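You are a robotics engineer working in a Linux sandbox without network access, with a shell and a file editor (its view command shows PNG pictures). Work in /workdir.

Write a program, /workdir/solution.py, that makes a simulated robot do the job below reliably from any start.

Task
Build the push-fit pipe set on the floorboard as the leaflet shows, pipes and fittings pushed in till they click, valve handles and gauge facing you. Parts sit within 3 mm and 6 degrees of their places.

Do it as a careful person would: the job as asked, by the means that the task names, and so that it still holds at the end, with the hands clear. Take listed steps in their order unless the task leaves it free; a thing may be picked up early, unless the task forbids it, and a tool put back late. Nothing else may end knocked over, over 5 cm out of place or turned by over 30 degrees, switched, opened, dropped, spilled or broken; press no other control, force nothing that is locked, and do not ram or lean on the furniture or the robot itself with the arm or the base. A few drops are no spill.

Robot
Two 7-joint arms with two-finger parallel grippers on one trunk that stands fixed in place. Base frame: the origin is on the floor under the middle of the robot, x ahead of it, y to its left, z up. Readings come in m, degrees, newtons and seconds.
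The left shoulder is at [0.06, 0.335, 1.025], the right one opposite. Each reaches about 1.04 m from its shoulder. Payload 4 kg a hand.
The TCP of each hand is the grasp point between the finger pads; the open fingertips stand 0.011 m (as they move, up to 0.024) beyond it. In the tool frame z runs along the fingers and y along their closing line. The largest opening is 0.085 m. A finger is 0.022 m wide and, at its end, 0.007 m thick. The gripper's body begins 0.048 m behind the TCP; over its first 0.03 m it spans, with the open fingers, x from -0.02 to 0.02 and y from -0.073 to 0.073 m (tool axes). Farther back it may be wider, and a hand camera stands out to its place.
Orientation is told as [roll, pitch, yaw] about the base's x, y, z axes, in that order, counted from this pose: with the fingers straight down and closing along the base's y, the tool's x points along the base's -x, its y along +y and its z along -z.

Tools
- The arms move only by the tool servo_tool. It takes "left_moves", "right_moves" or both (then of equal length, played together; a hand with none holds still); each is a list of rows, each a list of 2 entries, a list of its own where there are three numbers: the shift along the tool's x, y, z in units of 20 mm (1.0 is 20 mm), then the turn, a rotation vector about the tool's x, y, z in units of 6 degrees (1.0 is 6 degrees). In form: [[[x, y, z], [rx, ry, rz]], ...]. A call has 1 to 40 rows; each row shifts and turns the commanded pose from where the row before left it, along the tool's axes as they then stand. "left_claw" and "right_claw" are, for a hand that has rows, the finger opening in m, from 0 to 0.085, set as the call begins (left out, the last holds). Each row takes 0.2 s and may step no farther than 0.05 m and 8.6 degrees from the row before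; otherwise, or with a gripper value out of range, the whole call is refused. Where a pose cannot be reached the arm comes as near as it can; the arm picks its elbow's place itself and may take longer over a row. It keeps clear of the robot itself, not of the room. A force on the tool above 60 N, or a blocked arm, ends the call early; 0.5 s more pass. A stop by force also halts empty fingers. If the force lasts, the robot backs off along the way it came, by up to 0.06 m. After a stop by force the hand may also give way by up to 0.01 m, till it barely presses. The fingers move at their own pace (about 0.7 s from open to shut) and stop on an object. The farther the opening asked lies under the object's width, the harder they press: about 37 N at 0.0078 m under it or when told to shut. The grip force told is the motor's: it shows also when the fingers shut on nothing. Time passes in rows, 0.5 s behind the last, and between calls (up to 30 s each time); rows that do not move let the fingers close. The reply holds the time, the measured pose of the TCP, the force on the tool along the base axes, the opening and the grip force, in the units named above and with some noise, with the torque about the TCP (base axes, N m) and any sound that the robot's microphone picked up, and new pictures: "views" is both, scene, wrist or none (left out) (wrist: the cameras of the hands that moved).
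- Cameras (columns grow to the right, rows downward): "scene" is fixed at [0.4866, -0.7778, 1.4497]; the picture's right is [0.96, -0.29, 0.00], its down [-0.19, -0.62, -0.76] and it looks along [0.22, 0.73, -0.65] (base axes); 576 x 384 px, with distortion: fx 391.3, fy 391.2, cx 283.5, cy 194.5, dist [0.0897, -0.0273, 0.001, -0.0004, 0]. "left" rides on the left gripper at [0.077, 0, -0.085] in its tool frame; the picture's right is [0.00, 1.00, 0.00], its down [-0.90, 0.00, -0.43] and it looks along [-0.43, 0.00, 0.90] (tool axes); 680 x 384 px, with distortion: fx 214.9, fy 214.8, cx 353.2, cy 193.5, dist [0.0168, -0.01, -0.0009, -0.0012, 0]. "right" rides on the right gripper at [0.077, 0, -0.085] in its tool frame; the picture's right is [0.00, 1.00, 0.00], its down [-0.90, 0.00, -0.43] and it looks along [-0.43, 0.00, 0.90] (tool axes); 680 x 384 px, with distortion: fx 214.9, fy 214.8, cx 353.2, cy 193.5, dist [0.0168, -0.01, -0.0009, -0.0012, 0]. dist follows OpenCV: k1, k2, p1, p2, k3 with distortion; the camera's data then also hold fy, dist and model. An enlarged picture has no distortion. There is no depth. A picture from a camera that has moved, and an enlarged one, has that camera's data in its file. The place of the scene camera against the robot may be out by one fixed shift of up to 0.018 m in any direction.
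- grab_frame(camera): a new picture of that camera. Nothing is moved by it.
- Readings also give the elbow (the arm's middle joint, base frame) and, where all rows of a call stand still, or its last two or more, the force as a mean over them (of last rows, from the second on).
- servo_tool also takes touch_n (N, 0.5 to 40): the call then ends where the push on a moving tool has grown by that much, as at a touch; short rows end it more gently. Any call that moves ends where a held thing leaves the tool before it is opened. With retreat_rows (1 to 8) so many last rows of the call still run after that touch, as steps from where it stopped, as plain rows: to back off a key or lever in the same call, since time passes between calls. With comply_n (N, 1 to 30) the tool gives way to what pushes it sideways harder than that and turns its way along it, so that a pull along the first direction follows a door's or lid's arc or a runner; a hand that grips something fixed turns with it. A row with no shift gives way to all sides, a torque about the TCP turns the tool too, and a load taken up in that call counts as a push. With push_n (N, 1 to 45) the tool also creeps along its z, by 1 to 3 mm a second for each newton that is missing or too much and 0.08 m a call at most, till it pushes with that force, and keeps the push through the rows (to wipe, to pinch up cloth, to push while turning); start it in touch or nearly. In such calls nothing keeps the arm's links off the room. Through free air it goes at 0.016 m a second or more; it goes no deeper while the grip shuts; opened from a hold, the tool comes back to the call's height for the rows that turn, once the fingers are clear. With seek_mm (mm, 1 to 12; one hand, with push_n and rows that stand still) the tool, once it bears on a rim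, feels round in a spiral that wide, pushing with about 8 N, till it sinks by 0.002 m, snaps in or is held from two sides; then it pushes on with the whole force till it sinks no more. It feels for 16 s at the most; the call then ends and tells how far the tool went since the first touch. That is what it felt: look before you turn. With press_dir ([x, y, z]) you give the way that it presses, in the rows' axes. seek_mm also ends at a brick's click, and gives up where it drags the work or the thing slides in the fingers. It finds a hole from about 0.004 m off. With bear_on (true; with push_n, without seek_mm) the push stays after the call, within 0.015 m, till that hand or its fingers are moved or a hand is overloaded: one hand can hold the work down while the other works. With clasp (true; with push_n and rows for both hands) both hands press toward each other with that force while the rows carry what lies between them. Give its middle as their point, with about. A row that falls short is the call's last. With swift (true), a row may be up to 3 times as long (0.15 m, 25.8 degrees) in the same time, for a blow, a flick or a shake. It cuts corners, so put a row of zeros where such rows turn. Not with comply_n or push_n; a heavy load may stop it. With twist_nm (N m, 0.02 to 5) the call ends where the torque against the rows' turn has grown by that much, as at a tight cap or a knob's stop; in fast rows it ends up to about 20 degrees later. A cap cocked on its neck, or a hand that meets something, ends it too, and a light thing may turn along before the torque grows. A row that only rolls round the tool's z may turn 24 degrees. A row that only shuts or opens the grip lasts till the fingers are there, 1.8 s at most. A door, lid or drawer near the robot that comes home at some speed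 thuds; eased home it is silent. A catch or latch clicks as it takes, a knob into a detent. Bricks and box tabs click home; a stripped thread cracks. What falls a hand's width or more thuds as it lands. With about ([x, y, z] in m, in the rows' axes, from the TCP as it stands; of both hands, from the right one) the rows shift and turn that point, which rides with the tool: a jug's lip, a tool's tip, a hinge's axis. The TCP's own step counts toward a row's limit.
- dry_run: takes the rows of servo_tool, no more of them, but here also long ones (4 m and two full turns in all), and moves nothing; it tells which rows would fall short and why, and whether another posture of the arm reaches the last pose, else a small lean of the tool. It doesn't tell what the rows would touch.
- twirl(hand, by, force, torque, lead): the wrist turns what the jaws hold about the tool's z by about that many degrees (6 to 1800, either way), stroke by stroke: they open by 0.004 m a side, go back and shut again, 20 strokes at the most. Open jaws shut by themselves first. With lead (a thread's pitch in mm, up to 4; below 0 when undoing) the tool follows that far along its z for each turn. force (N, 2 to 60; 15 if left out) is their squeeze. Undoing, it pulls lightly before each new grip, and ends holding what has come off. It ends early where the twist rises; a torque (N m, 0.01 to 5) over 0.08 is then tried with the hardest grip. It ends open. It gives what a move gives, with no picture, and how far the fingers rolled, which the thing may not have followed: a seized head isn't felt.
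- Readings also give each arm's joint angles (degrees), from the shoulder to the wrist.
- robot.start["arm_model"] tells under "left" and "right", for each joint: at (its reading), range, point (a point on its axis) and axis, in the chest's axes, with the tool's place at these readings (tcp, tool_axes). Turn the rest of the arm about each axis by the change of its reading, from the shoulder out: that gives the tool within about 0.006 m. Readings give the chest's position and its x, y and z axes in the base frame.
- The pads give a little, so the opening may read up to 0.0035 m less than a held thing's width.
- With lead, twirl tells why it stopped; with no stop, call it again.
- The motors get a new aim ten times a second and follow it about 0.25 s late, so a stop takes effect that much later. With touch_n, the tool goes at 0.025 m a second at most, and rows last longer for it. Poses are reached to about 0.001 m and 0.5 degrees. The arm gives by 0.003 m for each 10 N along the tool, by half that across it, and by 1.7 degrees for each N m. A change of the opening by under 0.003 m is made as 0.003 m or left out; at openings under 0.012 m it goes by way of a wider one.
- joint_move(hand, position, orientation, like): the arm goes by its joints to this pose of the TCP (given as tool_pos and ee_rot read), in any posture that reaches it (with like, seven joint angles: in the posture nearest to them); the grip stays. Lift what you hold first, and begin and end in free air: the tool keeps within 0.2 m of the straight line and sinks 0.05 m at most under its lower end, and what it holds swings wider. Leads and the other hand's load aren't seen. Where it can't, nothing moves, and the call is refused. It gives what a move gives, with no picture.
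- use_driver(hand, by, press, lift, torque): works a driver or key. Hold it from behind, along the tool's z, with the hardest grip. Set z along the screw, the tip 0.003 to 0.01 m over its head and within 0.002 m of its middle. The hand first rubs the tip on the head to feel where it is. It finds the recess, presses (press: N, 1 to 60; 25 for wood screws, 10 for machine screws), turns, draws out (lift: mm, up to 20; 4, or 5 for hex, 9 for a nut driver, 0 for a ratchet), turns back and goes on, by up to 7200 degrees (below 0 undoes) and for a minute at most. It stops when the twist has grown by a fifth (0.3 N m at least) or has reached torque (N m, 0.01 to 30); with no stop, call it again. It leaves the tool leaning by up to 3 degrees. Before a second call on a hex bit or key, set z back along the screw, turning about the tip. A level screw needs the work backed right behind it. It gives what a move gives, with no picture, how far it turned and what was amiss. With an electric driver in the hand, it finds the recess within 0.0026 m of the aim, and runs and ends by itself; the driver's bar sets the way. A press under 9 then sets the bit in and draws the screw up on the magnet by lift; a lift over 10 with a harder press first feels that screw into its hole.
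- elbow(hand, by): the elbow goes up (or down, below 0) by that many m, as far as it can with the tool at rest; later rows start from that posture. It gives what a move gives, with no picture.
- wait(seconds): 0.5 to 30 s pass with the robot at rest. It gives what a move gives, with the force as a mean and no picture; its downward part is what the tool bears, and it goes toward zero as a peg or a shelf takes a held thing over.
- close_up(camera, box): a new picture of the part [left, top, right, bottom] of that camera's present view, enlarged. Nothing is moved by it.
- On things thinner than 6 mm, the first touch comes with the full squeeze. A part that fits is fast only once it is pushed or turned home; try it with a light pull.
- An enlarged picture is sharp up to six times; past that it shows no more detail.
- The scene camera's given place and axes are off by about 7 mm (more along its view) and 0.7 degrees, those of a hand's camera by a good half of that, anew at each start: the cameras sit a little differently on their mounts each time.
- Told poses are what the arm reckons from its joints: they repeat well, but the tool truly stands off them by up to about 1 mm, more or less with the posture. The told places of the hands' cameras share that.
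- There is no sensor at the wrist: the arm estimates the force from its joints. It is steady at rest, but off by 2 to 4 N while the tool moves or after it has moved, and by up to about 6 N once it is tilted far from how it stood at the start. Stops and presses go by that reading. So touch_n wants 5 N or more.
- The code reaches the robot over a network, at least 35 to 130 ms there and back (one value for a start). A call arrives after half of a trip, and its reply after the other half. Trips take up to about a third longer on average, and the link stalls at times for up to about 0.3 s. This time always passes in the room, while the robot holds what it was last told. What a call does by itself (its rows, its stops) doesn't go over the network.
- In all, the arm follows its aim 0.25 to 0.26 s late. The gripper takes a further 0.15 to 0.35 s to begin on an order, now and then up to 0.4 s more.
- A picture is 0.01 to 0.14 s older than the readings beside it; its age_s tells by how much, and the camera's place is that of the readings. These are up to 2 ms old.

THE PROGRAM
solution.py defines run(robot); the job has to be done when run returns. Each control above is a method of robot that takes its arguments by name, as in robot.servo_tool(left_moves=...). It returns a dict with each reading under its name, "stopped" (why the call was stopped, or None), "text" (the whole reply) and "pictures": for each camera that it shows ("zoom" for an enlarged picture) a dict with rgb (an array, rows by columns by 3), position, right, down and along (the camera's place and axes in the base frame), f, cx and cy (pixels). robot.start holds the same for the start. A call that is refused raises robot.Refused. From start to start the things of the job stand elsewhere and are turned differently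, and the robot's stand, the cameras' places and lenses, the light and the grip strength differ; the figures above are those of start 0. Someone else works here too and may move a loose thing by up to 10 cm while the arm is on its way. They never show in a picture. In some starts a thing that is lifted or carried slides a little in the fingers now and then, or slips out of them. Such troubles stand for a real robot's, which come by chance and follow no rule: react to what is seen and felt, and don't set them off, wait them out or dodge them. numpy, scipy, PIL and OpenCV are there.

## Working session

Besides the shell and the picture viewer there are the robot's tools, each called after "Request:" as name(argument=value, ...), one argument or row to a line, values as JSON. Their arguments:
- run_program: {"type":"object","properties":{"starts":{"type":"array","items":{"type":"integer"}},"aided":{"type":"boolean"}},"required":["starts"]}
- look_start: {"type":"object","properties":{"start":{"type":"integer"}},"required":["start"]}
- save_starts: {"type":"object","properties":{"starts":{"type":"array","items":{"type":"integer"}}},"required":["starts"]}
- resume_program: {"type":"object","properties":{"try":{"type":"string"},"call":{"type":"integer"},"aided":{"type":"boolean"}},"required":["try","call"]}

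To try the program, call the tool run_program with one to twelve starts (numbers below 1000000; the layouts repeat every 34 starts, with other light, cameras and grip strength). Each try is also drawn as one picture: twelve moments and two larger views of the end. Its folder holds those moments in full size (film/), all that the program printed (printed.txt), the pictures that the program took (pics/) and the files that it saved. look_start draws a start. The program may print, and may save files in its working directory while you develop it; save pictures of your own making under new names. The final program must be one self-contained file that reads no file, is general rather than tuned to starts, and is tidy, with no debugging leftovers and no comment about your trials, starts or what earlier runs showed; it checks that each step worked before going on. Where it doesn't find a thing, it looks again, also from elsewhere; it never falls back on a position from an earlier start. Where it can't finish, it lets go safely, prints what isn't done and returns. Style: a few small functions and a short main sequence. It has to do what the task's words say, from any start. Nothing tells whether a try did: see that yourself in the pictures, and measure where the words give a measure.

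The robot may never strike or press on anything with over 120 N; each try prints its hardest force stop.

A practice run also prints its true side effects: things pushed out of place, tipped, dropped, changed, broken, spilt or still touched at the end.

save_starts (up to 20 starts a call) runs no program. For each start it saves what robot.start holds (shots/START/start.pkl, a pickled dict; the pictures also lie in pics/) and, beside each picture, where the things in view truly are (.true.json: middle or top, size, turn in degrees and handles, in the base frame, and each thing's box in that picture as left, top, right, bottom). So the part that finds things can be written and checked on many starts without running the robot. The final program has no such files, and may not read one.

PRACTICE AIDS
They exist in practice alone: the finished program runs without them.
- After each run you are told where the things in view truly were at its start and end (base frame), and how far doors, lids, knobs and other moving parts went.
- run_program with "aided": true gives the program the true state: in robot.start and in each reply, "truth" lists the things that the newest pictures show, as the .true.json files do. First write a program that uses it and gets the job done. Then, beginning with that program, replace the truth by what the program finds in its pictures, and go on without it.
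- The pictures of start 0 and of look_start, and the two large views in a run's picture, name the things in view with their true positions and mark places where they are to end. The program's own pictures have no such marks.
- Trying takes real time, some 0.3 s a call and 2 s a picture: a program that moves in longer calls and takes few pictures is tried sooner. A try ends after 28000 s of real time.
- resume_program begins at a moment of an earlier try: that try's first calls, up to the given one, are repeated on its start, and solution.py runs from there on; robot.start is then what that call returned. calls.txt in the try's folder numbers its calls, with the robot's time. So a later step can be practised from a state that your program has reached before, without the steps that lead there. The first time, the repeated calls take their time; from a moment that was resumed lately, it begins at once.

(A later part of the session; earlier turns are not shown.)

```bash
cd /workdir && awk '$1>=325 && $1<=620' runs/036_start110/log.txt | cut -c1-190 | head -150
```

```text
 325    fingers 40.8
 327    settle   0.71 d[0.  0.  0.3] r[ 0. -0. -0.]
 330 stop end at [ 622. -465.  755.] score 0.83 tilt 0: right direct cost 0.7 l25 y-0 r0
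 332    pick     0.75 d[-1.6  0.3  0.7] r[ 0.  0. -0.]
 334    feel short 0.5  F[ 0.1 -2.2 -0.3] 
 335    fingers 27.6
 338 *** the stop end slipped out of the fingers
 346    examine  0.81 stop end seed [ 677. -298.  746.] at [ 678. -296.  756.] tilt 90 TRUE off [ 1. -1.  2.] tilt 90 yaw -75 (3s)
 346 stop end at [ 678. -296.  756.] score 0.81 tilt 90: right SWEEP 60 cost 47.2 l45 y-0 r0 (27s)
 349    feel short 0.5  F[-0.1 -2.9 -1.9] 
 350    feel short 1.7  F[-1.1 -3.3 -0.6] 
 361    examine  0.50 stop end seed [ 705. -266.  746.] at [ 710. -264.  753.] tilt 91 TRUE off [ 2. -1. -1.] tilt 90 yaw -114 (3s)
 361 stop end at [ 710. -264.  753.] score 0.50 tilt 91: right RESCUE cost 71.7 l39 y-24 r-0 (46s)
 364    pick     0.17 d[ 0.1 -3.5  2.8] r[ 0.  0. -0.]
 364 *** the right hand does not see the stop end where it was
 375    examine  0.49 stop end seed [ 773. -281.  767.] at [ 776. -288.  754.] tilt 94 TRUE off [ 65. -23.   0.] tilt 90 yaw -129 (3s)
 379    examine  0.71 stop end seed [ 709. -270.  746.] at [ 712. -265.  754.] tilt 90 TRUE off [ 1.  0. -0.] tilt 90 yaw -129 (3s)
 379 stop end at [ 712. -265.  754.] score 0.71 tilt 90: left SWEEP -60 cost 72.4 l60 y-0 r0 (59s)
 383    feel short 0.7  F[-0.2 -1.1  3.4] 
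 384    feel short 1.4  F[-1.8 -0.6  2.2] 
 395    examine  0.62 stop end seed [ 737. -286.  760.] at [ 735. -287.  758.] tilt 90 TRUE off [ 1. -0.  4.] tilt 90 yaw -110 (3s)
 395 stop end at [ 735. -287.  758.] score 0.62 tilt 90: right RESCUE cost 83.6 l10 y-20 r-0 (61s)
 398    pick     0.77 d[ 2.5 -0.3  0.4] r[ 0.  0. -0.]
 400    feel short 21.4 touch F[ 1.  -0.8 -1. ] 
 400 *** the right hand met something on its way to the stop end
 407    examine  0.61 stop end seed [ 738. -289.  755.] at [ 735. -287.  758.] tilt 90 TRUE off [ 1. -0.  4.] tilt 90 yaw -110 (4s)
 407 stop end at [ 735. -287.  758.] score 0.61 tilt 90: right RESCUE cost 81.5 l60 y-20 r-0 (70s)
 409 *** the right hand does not reach [ 0.72 -0.28  0.81]
 410 *** the right hand does not reach [ 0.73 -0.28  0.86]
 418    examine  0.70 stop end seed [ 739. -289.  756.] at [ 735. -288.  754.] tilt 90 TRUE off [ 1. -1.  0.] tilt 90 yaw -110 (4s)
 418 stop end at [ 735. -288.  754.] score 0.70 tilt 90: right SWEEP 180 cost 74.2 l0 y-90 r0 (77s)
 421    feel short 29.6 touch F[ 0.1 -1.7 -1.5] 
 421 *** the right hand met something on its way behind the stop end
 430    examine  0.68 stop end seed [ 737. -286.  753.] at [ 735. -288.  754.] tilt 90 TRUE off [ 1. -1. -0.] tilt 90 yaw -110 (4s)
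 430 stop end at [ 735. -288.  754.] score 0.68 tilt 90: right SWEEP 180 cost 86.3 l0 y90 r0 (63s)
 433    feel short 29.5 touch F[ 1.2 -1.5 -1.6] 
 433 *** the right hand met something on its way behind the stop end
 442    examine  0.36 stop end seed [ 733. -286.  774.] at [ 739. -289.  754.] tilt 11 TRUE off [ 5. -2. -0.] tilt 90 yaw -110 (3s)
 446    examine  0.46 stop end seed [ 777. -281.  760.] at [ 777. -288.  757.] tilt 94 TRUE off [43. -1.  3.] tilt 90 yaw -110 (3s)
 450    examine  0.37 stop end seed [ 753. -270.  788.] at [ 738. -288.  760.] tilt 14 TRUE off [ 4. -1.  6.] tilt 90 yaw -110 (4s)
 454    examine  0.27 stop end seed [ 757. -298.  802.] at [ 778. -288.  769.] tilt 10 TRUE off [44. -1. 15.] tilt 90 yaw -110 (3s)
 458    examine  0.32 stop end seed [ 801. -293.  746.] at [ 784. -287.  752.] tilt 88 TRUE off [50.  0. -2.] tilt 90 yaw -110 (5s)
 482    examine  0.62 stop end seed [ 737. -289.  756.] at [ 735. -287.  757.] tilt 90 TRUE off [ 1. -0.  3.] tilt 90 yaw -110 (3s)
 482 stop end at [ 735. -287.  757.] score 0.62 tilt 90: right SWEEP 120 cost 58.3 l0 y30 r0 (27s)
 485    feel short 0.9  F[ 0.1  0.2 -0.3] 
 486    feel short 0.5  F[-0.3 -1.4 -0.2] 
 496    examine  0.67 stop end seed [ 701. -242.  746.] at [ 703. -243.  754.] tilt 90 TRUE off [ 1. -0.  0.] tilt 90 yaw -102
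 496 stop end at [ 703. -243.  754.] score 0.67 tilt 90: right RESCUE cost 39.8 l30 y-12 r-15
 499    pick     0.88 d[-0.7 -1.  -0.3] r[ 0. -0.  0.]
 501    feel short 1.0  F[ 1.1 -1.9 -2.6] 
 502    fingers 28.1
 503    set down at [ 688. -434.  755.] tilt 90 l30 y-90 r-0
 507    follow   0.63 d[ 0.3 -0.  -0.2] r[-0.1 -0.7 -0. ]
 509    feel short 4.7 touch F[ 1.7 -2.3 -0.7] foot[ 688.2 -434.1  755.6]
 510    fingers 40.8
 520    examine  0.78 stop end seed [ 686. -450.  760.] at [ 686. -450.  754.] tilt 90 TRUE off [ 1. -1.  0.] tilt 90 yaw -180
 520 stop end at [ 686. -450.  754.] score 0.78 tilt 90: right RESCUE cost 17.4 l-20 y-90 r0
 522    pick     0.73 d[ 0.1 -0.2 -0.2] r[-0.  0.  0.]
 524    feel short 0.9  F[ 0.3 -1.9 -1.6] 
 525    fingers 27.1
 526    set down at [ 688. -450.  743.] tilt 0 l70 y0 r-0
 530    follow   0.70 d[-0.1  0.2 -0.2] r[ 0.3 -0.  -0. ]
 532    feel short 3.1 touch F[ 1.3 -1.7  0.5] foot[ 688.3 -449.8  741.7]
 533    fingers 41.3
 543    examine  0.75 stop end seed [ 690. -450.  746.] at [ 689. -451.  755.] tilt 1 TRUE off [ 1. -1.  0.] tilt 0 yaw -47
 543 stop end at [ 689. -451.  755.] score 0.75 tilt 1: right direct cost 0.7 l25 y-0 r1
 545    pick     0.76 d[-0.5  0.2 -0. ] r[ 0.  0. -0.]
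 547    feel short 1.8  F[ 1.2 -0.6 -2. ] 
 548    fingers 27.1
 553    follow   0.78 d[-0.2 -0.2  0.2] r[ 0.2 -0.2  0. ]
 554    aim      0.98 d[-0.5 -0.3  0. ] r[-0. -0. -0.]
 556    follow   0.81 d[-0.1  0.  -0. ] r[ 0.2  0.2 -0. ]
 558    feel short 4.0  F[-0.8 -3.   2.8] foot[ 706.1 -148.2  835.9]
 560    press clicks 1 F[ 3.1 -1.8  3.1] foot[ 705.3 -148.5  834.9] 
 561    fingers 41.3
 563    settle   0.79 d[-0.6  0.  -0.3] r[0. 0. 0.]
 566 red valve at [ 706. -322.  776.] score 0.83 tilt 0: right direct cost 0.7 l25 y20 r0
 568    pick     0.79 d[-0.9 -0.1 -0. ] r[-0.   0.   0.1]
 570    feel short 0.8  F[ 0.  -1.9 -1.9] 
 571    fingers 34.8
 575    follow   0.74 d[0.3 0.  0.3] r[ 0.3  0.2 -0.5]
 576    aim      0.96 d[0.8 0.3 0.2] r[-0. -0.  0.]
 578    follow   0.75 d[-0. -0. -0.] r[-0.  -0.  -0.6]
 580    feel short 4.1  F[-1.7 -3.4  0.9] foot[705.9  13.3 856.8]
 581    follow   0.73 d[0.  0.  0.1] r[-0.   0.  -0.4]
 583    press clicks 1 F[ 3.3 -0.2  2.2] foot[706.9  13.4 855.4] 
 584    fingers 48.4
 586    settle   0.80 d[-0.5 -0.5  0.2] r[0. 0. 1.]
 609    examine  0.75 blue valve seed [ 769. -270.  760.] at [ 764. -267.  758.] tilt 89 TRUE off [-4. -4.  3.] tilt 90 yaw -139 (10s)
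 609 blue valve at [ 764. -267.  758.] score 0.75 tilt 89: right RESCUE cost 25.3 l9 y-49 r-1 (5s)
 612    pick     0.75 d[ 0.  -0.6  0.5] r[-0.  -0.  -0.5]
 614    feel short 0.5  F[ 0.8 -0.9 -1.3] 
 615    fingers 34.8
 616    set down at [ 723. -330.  758.] tilt 90 l10 y-0 r-0
 620    follow   0.74 d[0.  0.2 0.1] r[-0.4 -0.9  0.7]
```

View /workdir/runs/036_start110/film.png

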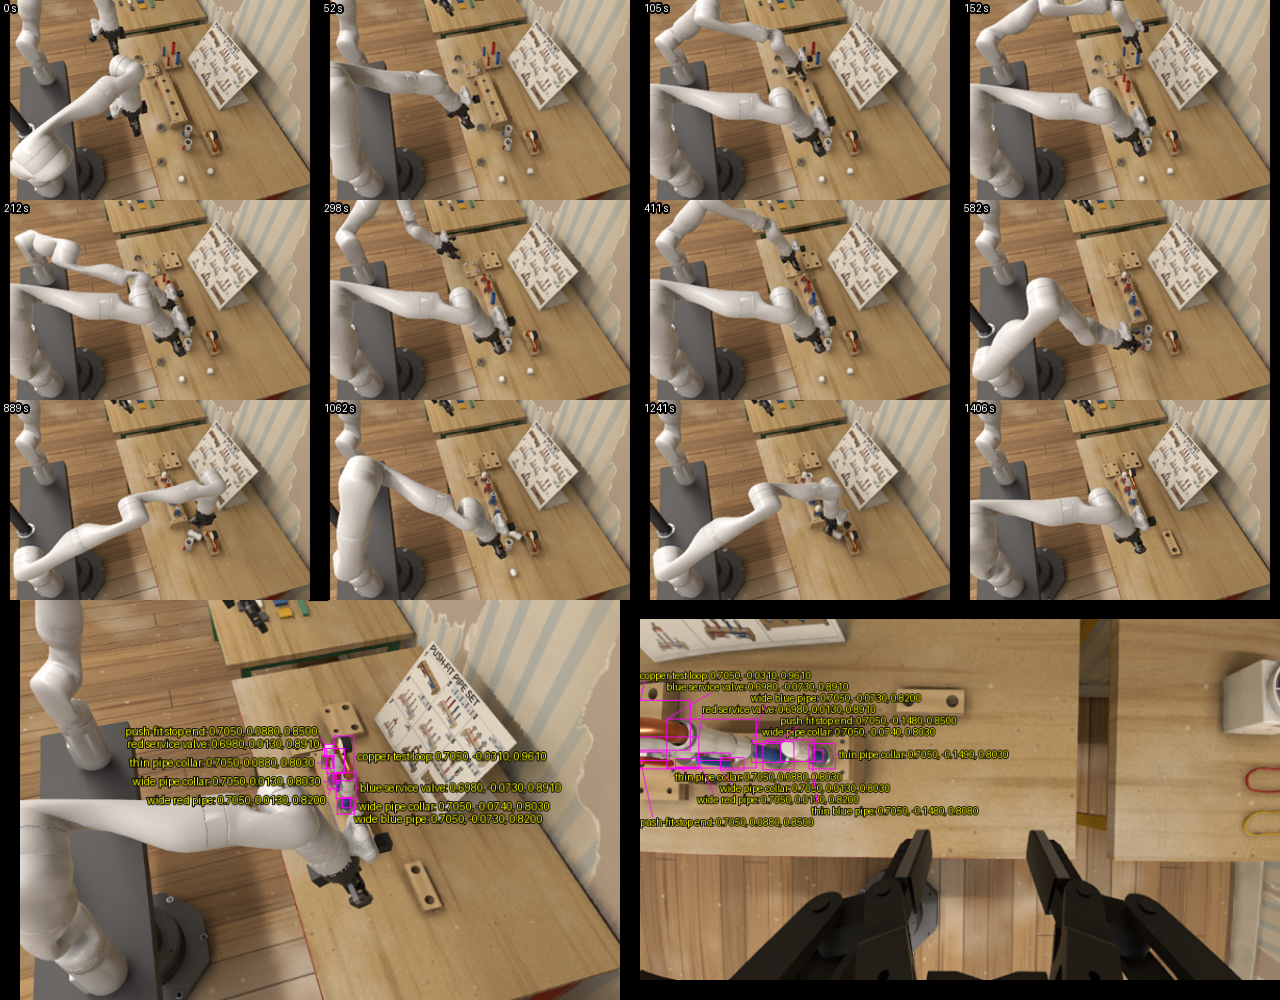

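```bash
cd /workdir && for d in runs/03[0-6]_*; do f=$d/log.txt; [ -f $f ] || continue; awk -v d=$d '/ (RESCUE|SWEEP)/{for(i=1;i<=NF;i++) if($i=="cost") c=$(i+1); if(c>42) {n++; s=$0; if(!first) first=$0}} /FAILED|could not be/{fail=fail" | "$0} END{if(n) print d, n, substr(first,1,110), fail}' $f; done | cut -c1-260
```

```text
runs/030_start48 1  616 gauge loop at [ 768. -281.  759.] score 0.70 tilt 95: right SWEEP -135 cost 47.3 l30 y-0 r0 
runs/030_start50 2  336 wide insert at [736. 149. 750.] score 0.60 tilt 86: left SWEEP 0 cost 58.8 l45 y-75 r0 (32s) 
runs/030_start52 14  591 red valve at [ 881. -266.  758.] score 0.82 tilt 90: right RESCUE cost 77.0 l40 y-49 r-14  |  813 *** FAILED the red valve could not be fitted
runs/031_start75 1  443 blue valve at [ 909. -101.  758.] score 0.78 tilt 90: left RESCUE cost 113.3 l60 y-53 r-0  |  630 *** the blue valve could not be fitted
runs/035_start102 4  572 thin insert at [ 662. -135.  745.] score 0.54 tilt 87: right RESCUE cost 68.2 l53 y-31 r-0 (71s)  | 1065 *** FAILED the blue valve could not be fitted
runs/035_start103 11  172 wide blue pipe at [808.  -5. 750.] score 0.87 tilt 90: right SWEEP 120 cost 64.7 l30 y45 r0 (16s)  |  346 *** FAILED the wide blue pipe could not be fitted
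runs/035_start104 4  108 wide blue pipe at [ 829. -135.  752.] score 0.90 tilt 89: right RESCUE cost 45.5 l31 y-2 r0 (3s) 
runs/035_start105 3   52 thin red pipe at [734. 251. 748.] score 0.91 tilt 89: left SWEEP 90 cost 51.0 l15 y-90 r0 (17s)  | 1195 *** FAILED the gauge loop could not be fitted
runs/035_start85 12   52 thin red pipe at [735. 220. 747.] score 0.85 tilt 90: left SWEEP 90 cost 49.8 l15 y-90 r0 (12s)  |  234 *** FAILED the thin red pipe could not be fitted
runs/035_start86 1   51 thin red pipe at [720. 151. 747.] score 0.85 tilt 90: left SWEEP 180 cost 60.5 l30 y-45 r0 (34s)  |  244 *** FAILED the wide red pipe could not be fitted
runs/036_start110 8  346 stop end at [ 678. -296.  756.] score 0.81 tilt 90: right SWEEP 60 cost 47.2 l45 y-0 r0 (27s) 
```

```bash
cd /workdir && for d in runs/03[0-6]_*; do f=$d/log.txt; [ -f $f ] || continue; echo "$d drops=$(grep -c 'DROP' $f) slips=$(grep -c 'slipped' $f) $(grep -h 'could not be' $f | sed 's/.*\*\*\*//' | tr '\n' ';')"; done | column -c 200
```

```text
bash: column: command not found
```

```bash
cd /workdir && rm -rf dev/src_v5 && cp -r src dev/src_v5 && cat src/*.py dev/hook.py dev/drop2.py > solution.py && df -h . | tail -1
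```

```text
/dev/vda        252G   12G   71G  14% /
```

Request:
run_program(
  starts=[116,117,118,119,120,121],
  aided=true,
)

```text
start 116: the program ran to its end; ended at 1796 s after 973 calls; force stops 0; side effects: none; picture: runs/037_start116/film.png
truly, at the start (base frame, m): thin pipe collar middle [0.763, 0.376, 0.745], turned -97.0 degrees; thin pipe insert middle [0.642, 0.267, 0.762], turned -90.0 degrees; wide pipe collar middle [0.582, -0.217, 0.745], turned -81.0 degrees; wide pipe insert middle [0.698, 0.197, 0.762], turned -90.0 degrees; wide pipe collar middle [0.627, 0.399, 0.745], turned -79.0 degrees; wide pipe insert middle [0.698, 0.267, 0.762], turned -90.0 degrees; thin pipe collar middle [0.565, -0.367, 0.745], turned -124.0 degrees; thin pipe insert middle [0.642, 0.197, 0.762], turned -90.0 degrees; thin red pipe middle [0.775, 0.225, 0.79], turned -90.0 degrees; push-fit stop end middle [0.696, -0.472, 0.755], turned -117.0 degrees; wide red pipe middle [0.835, 0.315, 0.802], turned -90.0 degrees; red service valve middle [0.699, -0.351, 0.776], turned -73.0 degrees; wide blue pipe middle [0.835, 0.225, 0.802], turned -90.0 degrees; blue service valve middle [0.801, -0.153, 0.776], turned -117.0 degrees; thin blue pipe middle [0.775, 0.315, 0.79], turned -90.0 degrees; push-fit stop end middle [0.627, -0.416, 0.755], turned -63.0 degrees
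truly, at the end (base frame, m): thin pipe collar middle [0.705, -0.148, 0.803], turned -45.0 degrees; thin pipe insert middle [0.705, -0.148, 0.84], turned -90.0 degrees; wide pipe collar middle [0.705, 0.013, 0.803], turned -50.0 degrees; wide pipe insert middle [0.705, 0.013, 0.864], turned -85.0 degrees; wide pipe collar middle [0.705, -0.073, 0.803], turned -81.0 degrees; wide pipe insert middle [0.705, -0.073, 0.864], turned -34.0 degrees; thin pipe collar middle [0.705, 0.088, 0.803], turned -135.0 degrees; thin pipe insert middle [0.705, 0.087, 0.84], turned -91.0 degrees; thin red pipe middle [0.705, 0.088, 0.808], turned -93.0 degrees; push-fit stop end middle [0.705, -0.148, 0.85], turned -126.0 degrees; wide red pipe middle [0.705, 0.013, 0.82], turned -90.0 degrees; red service valve middle [0.698, 0.013, 0.891], turned -93.0 degrees; wide blue pipe middle [0.705, -0.073, 0.82], turned -84.0 degrees; blue service valve middle [0.698, -0.073, 0.891], turned -90.0 degrees; thin blue pipe middle [0.705, -0.148, 0.808], turned -90.0 degrees; push-fit stop end middle [0.705, 0.088, 0.85], turned 8.0 degrees
[43] forced drop of the thin red pipe
[104] forced drop of the wide blue pipe
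[168] forced drop of the thin collar
[202] the right hand does not see the wide collar where it was
[244] forced drop of the wide collar
[350] forced drop of the wide insert
[363] the left hand met something on its way to the wide insert
[480] forced drop of the stop end
[547] forced drop of the stop end
[589] forced drop of the red valve
[703] forced drop of the gauge loop
[798] the gauge loop slipped out of the fingers
[972] FAILED the gauge loop could not be fitted
[973] cpu 539 s

start 117: the program ran to its end; ended at 1502 s after 794 calls; force stops 0; side effects: none; picture: runs/037_start117/film.png
truly, at the start (base frame, m): thin pipe collar middle [0.696, 0.327, 0.745], turned -60.0 degrees; thin pipe insert middle [0.642, 0.267, 0.762], turned -90.0 degrees; wide pipe collar middle [0.66, -0.219, 0.745], turned -57.0 degrees; wide pipe insert middle [0.698, 0.197, 0.762], turned -90.0 degrees; wide pipe collar middle [0.571, 0.32, 0.745], turned -116.0 degrees; wide pipe insert middle [0.698, 0.267, 0.762], turned -90.0 degrees; thin pipe collar middle [0.596, -0.304, 0.745], turned -79.0 degrees; thin pipe insert middle [0.642, 0.197, 0.762], turned -90.0 degrees; thin red pipe middle [0.775, 0.225, 0.79], turned -90.0 degrees; push-fit stop end middle [0.617, -0.41, 0.755], turned -123.0 degrees; wide red pipe middle [0.835, 0.315, 0.802], turned -90.0 degrees; red service valve middle [0.7, -0.364, 0.776], turned -87.0 degrees; wide blue pipe middle [0.835, 0.225, 0.802], turned -90.0 degrees; blue service valve middle [0.79, -0.2, 0.776], turned -60.0 degrees; thin blue pipe middle [0.775, 0.315, 0.79], turned -90.0 degrees; push-fit stop end middle [0.676, -0.463, 0.755], turned -109.0 degrees
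truly, at the end (base frame, m): thin pipe collar middle [0.705, 0.088, 0.803], turned -88.0 degrees; thin pipe insert middle [0.705, -0.148, 0.84], turned -86.0 degrees; wide pipe collar middle [0.705, 0.012, 0.803], turned -116.0 degrees; wide pipe insert middle [0.705, 0.013, 0.864], turned -101.0 degrees; wide pipe collar middle [0.705, -0.074, 0.803], turned -125.0 degrees; wide pipe insert middle [0.705, -0.073, 0.864], turned -79.0 degrees; thin pipe collar middle [0.705, -0.148, 0.803], turned -36.0 degrees; thin pipe insert middle [0.705, 0.088, 0.84], turned -90.0 degrees; thin red pipe middle [0.705, 0.088, 0.808], turned -90.0 degrees; push-fit stop end middle [0.705, 0.088, 0.85], turned -22.0 degrees; wide red pipe middle [0.705, 0.013, 0.82], turned -90.0 degrees; red service valve middle [0.698, 0.013, 0.891], turned -90.0 degrees; wide blue pipe middle [0.705, -0.073, 0.82], turned -90.0 degrees; blue service valve middle [0.698, -0.073, 0.891], turned -90.0 degrees; thin blue pipe middle [0.705, -0.148, 0.808], turned -90.0 degrees; push-fit stop end middle [0.705, -0.148, 0.85], turned 71.0 degrees
[135] forced drop of the thin collar
[195] forced drop of the wide collar
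[238] forced drop of the thin collar
[249] the right hand does not see the thin collar where it was
[310] forced drop of the wide insert
[369] forced drop of the thin insert
[408] forced drop of the stop end
[496] forced drop of the stop end
[578] forced drop of the red valve
[677] forced drop of the blue valve
[766] forced drop of the gauge loop
[794] cpu 377 s

start 118: the program ran to its end; ended at 1094 s after 587 calls; force stops 0; side effects: none; picture: runs/037_start118/film.png
truly, at the start (base frame, m): thin pipe collar middle [0.776, 0.397, 0.745], turned -107.0 degrees; thin pipe insert middle [0.642, 0.267, 0.762], turned -90.0 degrees; wide pipe collar middle [0.604, -0.265, 0.745], turned -82.0 degrees; wide pipe insert middle [0.698, 0.197, 0.762], turned -90.0 degrees; wide pipe collar middle [0.586, 0.37, 0.745], turned -79.0 degrees; wide pipe insert middle [0.698, 0.267, 0.762], turned -90.0 degrees; thin pipe collar middle [0.617, -0.381, 0.745], turned -96.0 degrees; thin pipe insert middle [0.642, 0.197, 0.762], turned -90.0 degrees; thin red pipe middle [0.775, 0.225, 0.79], turned -90.0 degrees; push-fit stop end middle [0.692, -0.467, 0.755], turned -95.0 degrees; wide red pipe middle [0.835, 0.315, 0.802], turned -90.0 degrees; red service valve middle [0.696, -0.343, 0.776], turned -113.0 degrees; wide blue pipe middle [0.835, 0.225, 0.802], turned -90.0 degrees; blue service valve middle [0.72, -0.231, 0.776], turned -119.0 degrees; thin blue pipe middle [0.775, 0.315, 0.79], turned -90.0 degrees; push-fit stop end middle [0.763, -0.319, 0.755], turned -69.0 degrees
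truly, at the end (base frame, m): thin pipe collar middle [0.705, 0.088, 0.803], turned -121.0 degrees; thin pipe insert middle [0.705, -0.148, 0.84], turned -90.0 degrees; wide pipe collar middle [0.705, 0.013, 0.803], turned -81.0 degrees; wide pipe insert middle [0.705, 0.012, 0.864], turned -88.0 degrees; wide pipe collar middle [0.705, -0.074, 0.803], turned -78.0 degrees; wide pipe insert middle [0.705, -0.073, 0.864], turned -90.0 degrees; thin pipe collar middle [0.705, -0.148, 0.803], turned -82.0 degrees; thin pipe insert middle [0.705, 0.088, 0.84], turned -91.0 degrees; thin red pipe middle [0.705, 0.088, 0.808], turned -90.0 degrees; push-fit stop end middle [0.705, -0.148, 0.85], turned 93.0 degrees; wide red pipe middle [0.705, 0.013, 0.82], turned -90.0 degrees; red service valve middle [0.698, 0.013, 0.891], turned -89.0 degrees; wide blue pipe middle [0.705, -0.073, 0.82], turned -90.0 degrees; blue service valve middle [0.698, -0.073, 0.891], turned -92.0 degrees; thin blue pipe middle [0.705, -0.148, 0.808], turned -90.0 degrees; push-fit stop end middle [0.705, 0.088, 0.85], turned -69.0 degrees
[331] forced drop of the stop end
[440] forced drop of the blue valve
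[559] forced drop of the gauge loop
[587] cpu 271 s

start 119: the program ran to its end; ended at 778 s after 257 calls; force stops 0; side effects: none; picture: runs/037_start119/film.png
truly, at the start (base frame, m): thin pipe collar middle [0.786, 0.383, 0.745], turned -92.0 degrees; thin pipe insert middle [0.642, 0.267, 0.762], turned -90.0 degrees; wide pipe collar middle [0.599, -0.221, 0.745], turned -93.0 degrees; wide pipe insert middle [0.698, 0.197, 0.762], turned -90.0 degrees; wide pipe collar middle [0.583, 0.295, 0.745], turned -93.0 degrees; wide pipe insert middle [0.698, 0.267, 0.762], turned -90.0 degrees; thin pipe collar middle [0.748, -0.251, 0.745], turned -109.0 degrees; thin pipe insert middle [0.642, 0.197, 0.762], turned -90.0 degrees; thin red pipe middle [0.775, 0.225, 0.79], turned -90.0 degrees; push-fit stop end middle [0.654, -0.425, 0.755], turned -113.0 degrees; wide red pipe middle [0.835, 0.315, 0.802], turned -90.0 degrees; red service valve middle [0.737, -0.336, 0.776], turned -123.0 degrees; wide blue pipe middle [0.835, 0.225, 0.802], turned -90.0 degrees; blue service valve middle [0.6, -0.138, 0.776], turned -60.0 degrees; thin blue pipe middle [0.775, 0.315, 0.79], turned -90.0 degrees; push-fit stop end middle [0.6, -0.451, 0.755], turned -69.0 degrees
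truly, at the end (base frame, m): thin pipe collar middle [0.786, 0.383, 0.745], turned -92.0 degrees; thin pipe insert middle [0.642, 0.267, 0.762], turned -90.0 degrees; wide pipe collar middle [0.599, -0.221, 0.745], turned -93.0 degrees; wide pipe insert middle [0.698, 0.197, 0.762], turned -90.0 degrees; wide pipe collar middle [0.583, 0.295, 0.745], turned -93.0 degrees; wide pipe insert middle [0.698, 0.267, 0.762], turned -90.0 degrees; thin pipe collar middle [0.748, -0.251, 0.745], turned -109.0 degrees; thin pipe insert middle [0.642, 0.197, 0.762], turned -90.0 degrees; thin red pipe middle [0.788, 0.192, 0.748], turned -90.0 degrees; push-fit stop end middle [0.654, -0.425, 0.755], turned -113.0 degrees; wide red pipe middle [0.835, 0.315, 0.802], turned -90.0 degrees; red service valve middle [0.737, -0.336, 0.776], turned -123.0 degrees; wide blue pipe middle [0.836, 0.225, 0.802], turned -84.0 degrees; blue service valve middle [0.6, -0.138, 0.776], turned -60.0 degrees; thin blue pipe middle [0.775, 0.315, 0.79], turned -90.0 degrees; push-fit stop end middle [0.6, -0.451, 0.755], turned -69.0 degrees
[45] forced drop of the thin red pipe
[58] the left hand met something on its way to the thin red pipe
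[74] the left hand met something on its way to the thin red pipe
[104] the left hand met something on its way to the thin red pipe
[120] the left hand met something on its way to the thin red pipe
[150] the left hand met something on its way to the thin red pipe
[167] the right hand met something on its way to the thin red pipe
[198] the left hand met something on its way to the thin red pipe
[213] the left hand met something on its way behind the thin red pipe
[227] the left hand met something on its way to the thin red pipe
[239] the left hand does not reach [0.84 0.17 0.96]
[255] the right hand met something on its way to the thin red pipe
[255] FAILED the thin red pipe could not be fitted
[257] cpu 527 s

start 120: the program ran to its end; ended at 1087 s after 612 calls; force stops 0; side effects: none; picture: runs/037_start120/film.png
truly, at the start (base frame, m): thin pipe collar middle [0.706, 0.339, 0.745], turned -78.0 degrees; thin pipe insert middle [0.642, 0.267, 0.762], turned -90.0 degrees; wide pipe collar middle [0.558, -0.136, 0.745], turned -91.0 degrees; wide pipe insert middle [0.698, 0.197, 0.762], turned -90.0 degrees; wide pipe collar middle [0.566, 0.321, 0.745], turned -71.0 degrees; wide pipe insert middle [0.698, 0.267, 0.762], turned -90.0 degrees; thin pipe collar middle [0.634, -0.312, 0.745], turned -113.0 degrees; thin pipe insert middle [0.642, 0.197, 0.762], turned -90.0 degrees; thin red pipe middle [0.775, 0.225, 0.79], turned -90.0 degrees; push-fit stop end middle [0.737, -0.329, 0.755], turned -122.0 degrees; wide red pipe middle [0.835, 0.315, 0.802], turned -90.0 degrees; red service valve middle [0.822, -0.225, 0.776], turned -104.0 degrees; wide blue pipe middle [0.835, 0.225, 0.802], turned -90.0 degrees; blue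 service valve middle [0.738, -0.227, 0.776], turned -63.0 degrees; thin blue pipe middle [0.775, 0.315, 0.79], turned -90.0 degrees; push-fit stop end middle [0.591, -0.392, 0.755], turned -119.0 degrees
truly, at the end (base frame, m): thin pipe collar middle [0.705, 0.088, 0.803], turned -92.0 degrees; thin pipe insert middle [0.705, -0.148, 0.84], turned -91.0 degrees; wide pipe collar middle [0.705, 0.012, 0.803], turned -91.0 degrees; wide pipe insert middle [0.705, 0.013, 0.864], turned -90.0 degrees; wide pipe collar middle [0.705, -0.073, 0.803], turned -79.0 degrees; wide pipe insert middle [0.705, -0.073, 0.864], turned -91.0 degrees; thin pipe collar middle [0.705, -0.148, 0.803], turned -97.0 degrees; thin pipe insert middle [0.705, 0.088, 0.84], turned -86.0 degrees; thin red pipe middle [0.705, 0.088, 0.808], turned -90.0 degrees; push-fit stop end middle [0.705, 0.088, 0.85], turned -104.0 degrees; wide red pipe middle [0.705, 0.013, 0.82], turned -90.0 degrees; red service valve middle [0.698, 0.013, 0.891], turned -91.0 degrees; wide blue pipe middle [0.705, -0.073, 0.82], turned -90.0 degrees; blue service valve middle [0.698, -0.073, 0.891], turned -90.0 degrees; thin blue pipe middle [0.705, -0.148, 0.808], turned -90.0 degrees; push-fit stop end middle [0.705, -0.148, 0.85], turned -176.0 degrees
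[130] the right hand does not see the thin collar where it was
[147] forced drop of the thin collar
[208] forced drop of the wide collar
[251] forced drop of the thin collar
[374] forced drop of the stop end
[467] forced drop of the stop end
[612] cpu 247 s

start 121: the program ran to its end; ended at 1357 s after 721 calls; force stops 0; side effects: none; picture: runs/037_start121/film.png
truly, at the start (base frame, m): thin pipe collar middle [0.703, 0.398, 0.745], turned -78.0 degrees; thin pipe insert middle [0.642, 0.267, 0.762], turned -90.0 degrees; wide pipe collar middle [0.605, -0.18, 0.745], turned -76.0 degrees; wide pipe insert middle [0.698, 0.197, 0.762], turned -90.0 degrees; wide pipe collar middle [0.568, 0.348, 0.745], turned -96.0 degrees; wide pipe insert middle [0.698, 0.267, 0.762], turned -90.0 degrees; thin pipe collar middle [0.607, -0.268, 0.745], turned -69.0 degrees; thin pipe insert middle [0.642, 0.197, 0.762], turned -90.0 degrees; thin red pipe middle [0.775, 0.225, 0.79], turned -90.0 degrees; push-fit stop end middle [0.558, -0.429, 0.755], turned -98.0 degrees; wide red pipe middle [0.835, 0.315, 0.802], turned -90.0 degrees; red service valve middle [0.697, -0.342, 0.776], turned -113.0 degrees; wide blue pipe middle [0.835, 0.225, 0.802], turned -90.0 degrees; blue service valve middle [0.727, -0.239, 0.776], turned -118.0 degrees; thin blue pipe middle [0.775, 0.315, 0.79], turned -90.0 degrees; push-fit stop end middle [0.713, -0.418, 0.755], turned -84.0 degrees
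truly, at the end (base frame, m): thin pipe collar middle [0.705, 0.088, 0.803], turned -76.0 degrees; thin pipe insert middle [0.705, -0.148, 0.84], turned -77.0 degrees; wide pipe collar middle [0.705, 0.012, 0.803], turned -57.0 degrees; wide pipe insert middle [0.705, 0.013, 0.864], turned -89.0 degrees; wide pipe collar middle [0.705, -0.073, 0.803], turned -103.0 degrees; wide pipe insert middle [0.705, -0.073, 0.864], turned -90.0 degrees; thin pipe collar middle [0.705, -0.149, 0.803], turned -60.0 degrees; thin pipe insert middle [0.705, 0.088, 0.84], turned -101.0 degrees; thin red pipe middle [0.705, 0.088, 0.808], turned -90.0 degrees; push-fit stop end middle [0.705, -0.148, 0.85], turned -105.0 degrees; wide red pipe middle [0.705, 0.013, 0.82], turned -89.0 degrees; red service valve middle [0.698, 0.013, 0.891], turned -89.0 degrees; wide blue pipe middle [0.705, -0.073, 0.82], turned -89.0 degrees; blue service valve middle [0.698, -0.073, 0.891], turned -88.0 degrees; thin blue pipe middle [0.705, -0.148, 0.808], turned -89.0 degrees; push-fit stop end middle [0.705, 0.088, 0.85], turned 73.0 degrees
[135] forced drop of the thin collar
[175] forced drop of the wide collar
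[200] the right hand did not get the wide collar in
[229] forced drop of the wide collar
[271] forced drop of the thin collar
[313] forced drop of the thin insert
[440] forced drop of the stop end
[530] forced drop of the stop end
[570] forced drop of the red valve
[693] forced drop of the gauge loop
[721] cpu 353 s
```

```bash
cd /workdir && awk '$1>=700' runs/037_start116/log.txt | cut -c1-170 | head -70; echo; cut -c1-170 runs/037_start119/log.txt | head -70
```

```text
 700    fingers 42.9
 703 DROP gauge loop [ 0.82  -0.331  1.   ]
 703 *** forced drop of the gauge loop
 711    examine  0.78 gauge loop seed [ 751. -478.  746.] at [ 708. -467.  752.] tilt 91  (17s)
 711 gauge loop at [ 708. -467.  752.] score 0.78 tilt 91: right RESCUE cost 25.5 l11 y-70 r0
 713    pick     0.84 d[-0.6 -0.2 -0. ] r[-0.   0.  -0.2]
 715    feel short 1.0  F[1.5 0.1 0. ] 
 716    fingers 42.9
 717    set down at [ 740. -510.  754.] tilt 90 l10 y0 r0
 719    follow   0.81 d[-0.4 -0.  -0.4] r[0.5 0.5 0.1]
 721    feel short 3.6  F[ 0.  -0.4  2.7] foot[ 741.4 -509.9  753.7]
 722    fingers 55.9
 731    examine  0.73 gauge loop seed [ 711. -546.  746.] at [ 686. -510.  753.] tilt 92  (14s)
 731 gauge loop at [ 686. -510.  753.] score 0.73 tilt 92: right RESCUE cost 23.4 l22 y0 r1
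 733    pick     0.83 d[-0.1 -0.3  0.3] r[-0.   0.  -0.3]
 735    feel short 0.3  F[ 1.1 -0.5 -0.6] 
 736    fingers 42.9
 737    set down at [ 740. -510.  753.] tilt 90 l20 y-0 r0
 739    follow   0.85 d[-0.1 -0.   0.1] r[-0.1  0.5 -0.3]
 741    feel short 3.5  F[-1.  -0.6  2.2] foot[ 740.2 -509.7  753.7]
 742    fingers 55.9
 751    examine  0.73 gauge loop seed [ 707. -546.  753.] at [ 685. -510.  753.] tilt 92  (8s)
 751 gauge loop at [ 685. -510.  753.] score 0.73 tilt 92: right RESCUE cost 23.4 l2 y0 r1
 753    pick     0.86 d[-0.4 -0.4  0.1] r[-0.  -0.  -0.7]
 755    feel short 0.7  F[-1.  -1.3 -1. ] 
 756    fingers 42.9
 757    set down at [ 740. -510.  754.] tilt 90 l-0 y-0 r-0
 759    follow   0.86 d[-0.2 -0.   0.1] r[ 0.7 -0.2 -0. ]
 761    feel short 2.9  F[ 0.5 -1.5  2.8] foot[ 740.2 -510.3  753.1]
 762    fingers 55.9
 771    examine  0.73 gauge loop seed [ 711. -550.  746.] at [ 685. -510.  753.] tilt 91  (8s)
 771 gauge loop at [ 685. -510.  753.] score 0.73 tilt 91: right RESCUE cost 23.3 l41 y-0 r0
 773    pick     0.87 d[ 0.   0.1 -0.1] r[ 0.   0.  -0.4]
 775    feel short 0.3  F[1.5 0.  0.2] 
 776    fingers 42.9
 777    set down at [ 740. -510.  753.] tilt 90 l40 y-0 r-0
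 779    follow   0.89 d[0.7 0.  1. ] r[ 0.6  0.1 -0.2]
 781    feel short 2.5  F[ 1.  -1.1  2. ] foot[ 740.5 -510.2  752.9]
 782    fingers 55.9
 792    examine  0.72 gauge loop seed [ 711. -546.  746.] at [ 686. -510.  753.] tilt 92  (8s)
 792 gauge loop at [ 686. -510.  753.] score 0.72 tilt 92: right RESCUE cost 23.4 l62 y-0 r1
 794    pick     0.84 d[0.6 0.3 0.4] r[ 0.  -0.  -0.5]
 796    feel short 1.1  F[ 1.4 -0.5  0.1] 
 797    fingers 42.9
 798 *** the gauge loop slipped out of the fingers
 807    examine  0.74 gauge loop seed [ 703. -546.  753.] at [ 680. -509.  753.] tilt 92  (8s)
 807 gauge loop at [ 680. -509.  753.] score 0.74 tilt 92: right SWEEP -165 cost 17.0 l15 y-0 r0
 809    feel short 0.6  F[1.5 0.2 0.1] 
 810    feel short 1.1  F[ 4.3  1.2 -0.9] 
 819    examine  0.72 gauge loop seed [ 655. -482.  746.] at [ 626. -522.  752.] tilt 92  (8s)
 819 gauge loop at [ 626. -522.  752.] score 0.72 tilt 92: right RESCUE cost 23.3 l42 y3 r0
 821    pick     0.87 d[-1.2 -0.2  0.4] r[-0.  0. -0.]
 823    feel short 0.7  F[ 1.9 -1.8 -0.3] 
 824    fingers 42.9
 825    set down at [ 740. -510.  754.] tilt 90 l40 y0 r0
 827    follow   0.89 d[ 0.6  0.  -0.5] r[ 0.  -0.1 -0.1]
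 829    feel short 2.3  F[2.9 0.2 2.1] foot[ 740.9 -510.4  752.7]
 830    fingers 55.9
 840    examine  0.73 gauge loop seed [ 711. -546.  746.] at [ 686. -511.  754.] tilt 92  (7s)
 840 gauge loop at [ 686. -511.  754.] score 0.73 tilt 92: right RESCUE cost 21.8 l2 y-0 r0
 842    pick     0.85 d[ 0.3 -0.1  0.1] r[-0.   0.  -0.4]
 844    feel short 0.7  F[ 0.8 -0.5 -0.3] 
 845    fingers 42.9
 846    set down at [ 740. -510.  755.] tilt 90 l0 y-0 r-0
 848    follow   0.84 d[0. 0. 0.] r[ 0.6 -0.4 -0.1]
 850    feel short 1.9  F[ 0.6 -1.   1.3] foot[ 739.6 -510.1  753.3]
 851    fingers 55.9
 860    examine  0.73 gauge loop seed [ 711. -550.  746.] at [ 684. -510.  752.] tilt 92  (8s)
 860 gauge loop at [ 684. -510.  752.] score 0.73 tilt 92: right RESCUE cost 23.3 l2 y0 r0
 862    pick     0.86 d[-1.3  0.  -0.1] r[-0.  -0.  -0.4]

   5 mount 0.99 d[-1.2 -2.6  1.4] r[-0.1 -0.1  0.1]
  10 mount 0.98 d[ 0.5  1.2 -9.3] r[ 0.3 -0.3 -0.1]
  35 thin red pipe at [775. 225. 789.] score 0.65 tilt 0: left direct cost 0.6 l25 y0 r-0
  38    pick     0.85 d[-0.7 -0.4  0.3] r[-0. -0.  0.]
  40    feel short 0.8  F[0.5 1.7 1.1] 
  41    fingers 14.9
  45 DROP thin red pipe [0.752 0.202 0.954]
  45 *** forced drop of the thin red pipe
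  53    examine  0.93 thin red pipe seed [798. 182. 753.] at [805. 182. 748.] tilt 90 TRUE off [ 0. -0. -0.] tilt 90 yaw 101 (5s)
  53 thin red pipe at [805. 182. 748.] score 0.93 tilt 90: left RESCUE cost 46.1 l20 y11 r0 (6s)
  56    pick     0.85 d[ 1.7  0.1 -0.4] r[ 0. -0. -0.]
  58    feel short 20.1 touch F[0.  0.3 1.1] 
  58 *** the left hand met something on its way to the thin red pipe
  69    examine  0.93 thin red pipe seed [798. 182. 746.] at [805. 182. 747.] tilt 89 TRUE off [ 0.  0. -1.] tilt 90 yaw 101 (4s)
  69 thin red pipe at [805. 182. 747.] score 0.93 tilt 89: left RESCUE cost 51.0 l21 y11 r0 (10s)
  72    pick     0.86 d[-0.9 -0.2 -0. ] r[0. 0. 0.]
  74    feel short 4.4 touch F[ 1.  -1.9 -2. ] 
  74 *** the left hand met something on its way to the thin red pipe
  85    examine  0.91 thin red pipe seed [798. 182. 746.] at [805. 183. 748.] tilt 90 TRUE off [0. 0. 1.] tilt 90 yaw -78 (5s)
  85 thin red pipe at [805. 183. 748.] score 0.91 tilt 90: left SWEEP 165 cost 51.4 l30 y30 r0 (15s)
  88    feel short 0.4  F[1.7 0.1 0.9] 
  89    feel short 4.0  F[ 4.5 -1.2  0.6] 
  99    examine  0.73 thin red pipe seed [790. 190. 753.] at [798. 192. 748.] tilt 90 TRUE off [-0.  0.  1.] tilt 90 yaw -90 (3s)
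  99 thin red pipe at [798. 192. 748.] score 0.73 tilt 90: left RESCUE cost 67.7 l40 y0 r0 (17s)
 102    pick     0.97 d[ 3.8 -0.4  0.8] r[ 0. -0. -0.]
 104    feel short 30.3 touch F[-0.6  1.1  2.1] 
 104 *** the left hand met something on its way to the thin red pipe
 115    examine  0.74 thin red pipe seed [794. 190. 753.] at [798. 192. 748.] tilt 89 TRUE off [-0.  0.  1.] tilt 90 yaw -90 (5s)
 115 thin red pipe at [798. 192. 748.] score 0.74 tilt 89: left RESCUE cost 72.1 l41 y0 r0 (28s)
 118    pick     0.96 d[ 4.2 -0.2  0.9] r[ 0. -0. -0.]
 120    feel short 30.5 touch F[-0.7  0.7  0.5] 
 120 *** the left hand met something on its way to the thin red pipe
 131    examine  0.73 thin red pipe seed [818. 191. 746.] at [798. 192. 748.] tilt 89 TRUE off [-0.  0.  1.] tilt 90 yaw -90 (5s)
 131 thin red pipe at [798. 192. 748.] score 0.73 tilt 89: left SWEEP 150 cost 67.5 l30 y30 r0 (38s)
 134    feel short 0.6  F[0.1 1.5 0.7] 
 135    feel short 15.1 touch F[ 0.   0.9 -1.6] 
 145    examine  0.74 thin red pipe seed [778. 190. 753.] at [790. 193. 747.] tilt 90 TRUE off [-1.  1. -0.] tilt 90 yaw -90 (5s)
 145 thin red pipe at [790. 193. 747.] score 0.74 tilt 90: left RESCUE cost 73.7 l20 y0 r0 (28s)
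 148    pick     0.77 d[ 1.9 -0.1  0. ] r[0. 0. 0.]
 150    feel short 29.0 touch F[-0.6  1.3  1. ] 
 150 *** the left hand met something on its way to the thin red pipe
 161    examine  0.73 thin red pipe seed [810. 191. 753.] at [791. 192. 748.] tilt 90 TRUE off [-0.  0.  1.] tilt 90 yaw -90 (5s)
 161 thin red pipe at [791. 192. 748.] score 0.73 tilt 90: right RESCUE cost 73.9 l50 y0 r0 (44s)
 165    pick     0.81 d[ 1.  -0.4  1.1] r[ 0. -0.  0.]
 167    feel short 25.3 touch F[-1.  -1.5  2.3] 
 167 *** the right hand met something on its way to the thin red pipe
 179    examine  0.74 thin red pipe seed [810. 191. 753.] at [790. 192. 748.] tilt 90 TRUE off [-1.  0.  1.] tilt 90 yaw -90 (6s)
 179 thin red pipe at [790. 192. 748.] score 0.74 tilt 90: left SWEEP 150 cost 67.0 l30 y30 r0 (49s)
 182    feel short 0.3  F[-0.6  1.1  0.8] 
 183    feel short 16.0 touch F[-0.4  1.8 -0.7] 
 193    examine  0.75 thin red pipe seed [774. 190. 746.] at [788. 192. 748.] tilt 90 TRUE off [-0. -0. -0.] tilt 90 yaw -90 (5s)
 193 thin red pipe at [788. 192. 748.] score 0.75 tilt 90: left RESCUE cost 77.3 l60 y-0 r15 (34s)
 196    pick     0.64 d[-0.2  0.1 -0.3] r[-0.  0.  0.]
 198    feel short 27.4 touch F[ 2.2  0.  -1.2] 
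 198 *** the left hand met something on its way to the thin red pipe
 210    examine  0.76 thin red pipe seed [778. 190. 746.] at [787. 192. 748.] tilt 90 TRUE off [-1. -0. -0.] tilt 90 yaw -90 (5s)
 210 thin red pipe at [787. 192. 748.] score 0.76 tilt 90: left SWEEP -135 cost 73.7 l30 y-30 r0 (45s)
 213    feel short 26.2 touch F[ 1.5  1.2 -0.2] 
 213 *** the left hand met something on its way behind the thin red pipe
 222    examine  0.75 thin red pipe seed [778. 190. 753.] at [788. 192. 748.] tilt 90 TRUE off [-0.  0. -0.] tilt 90 yaw -90
 222 thin red pipe at [788. 192. 748.] score 0.75 tilt 90: left RESCUE cost 76.0 l40 y-0 r0 (18s)
 225    pick     0.93 d[ 4.4 -0.4  0.8] r[ 0. -0.  0.]
 227    feel short 30.8 touch F[1.1 0.4 0.1] 
 227 *** the left hand met something on its way to the thin red pipe
 238    examine  0.73 thin red pipe seed [778. 190. 746.] at [788. 192. 748.] tilt 90 TRUE off [-0.  0. -0.] tilt 90 yaw -90
 238 thin red pipe at [788. 192. 748.] score 0.73 tilt 90: left SWEEP 165 cost 75.2 l30 y45 r0 (29s)
 239 *** the left hand does not reach [0.84 0.17 0.96]
 249    examine  0.75 thin red pipe seed [778. 190. 746.] at [787. 192. 747.] tilt 90 TRUE off [-1.  0. -1.] tilt 90 yaw -90
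 249 thin red pipe at [787. 192. 747.] score 0.75 tilt 90: right RESCUE cost 77.4 l50 y-0 r0 (26s)
 253    pick     0.78 d[ 4.5 -1.   2.1] r[ 0.  0. -0.]
```

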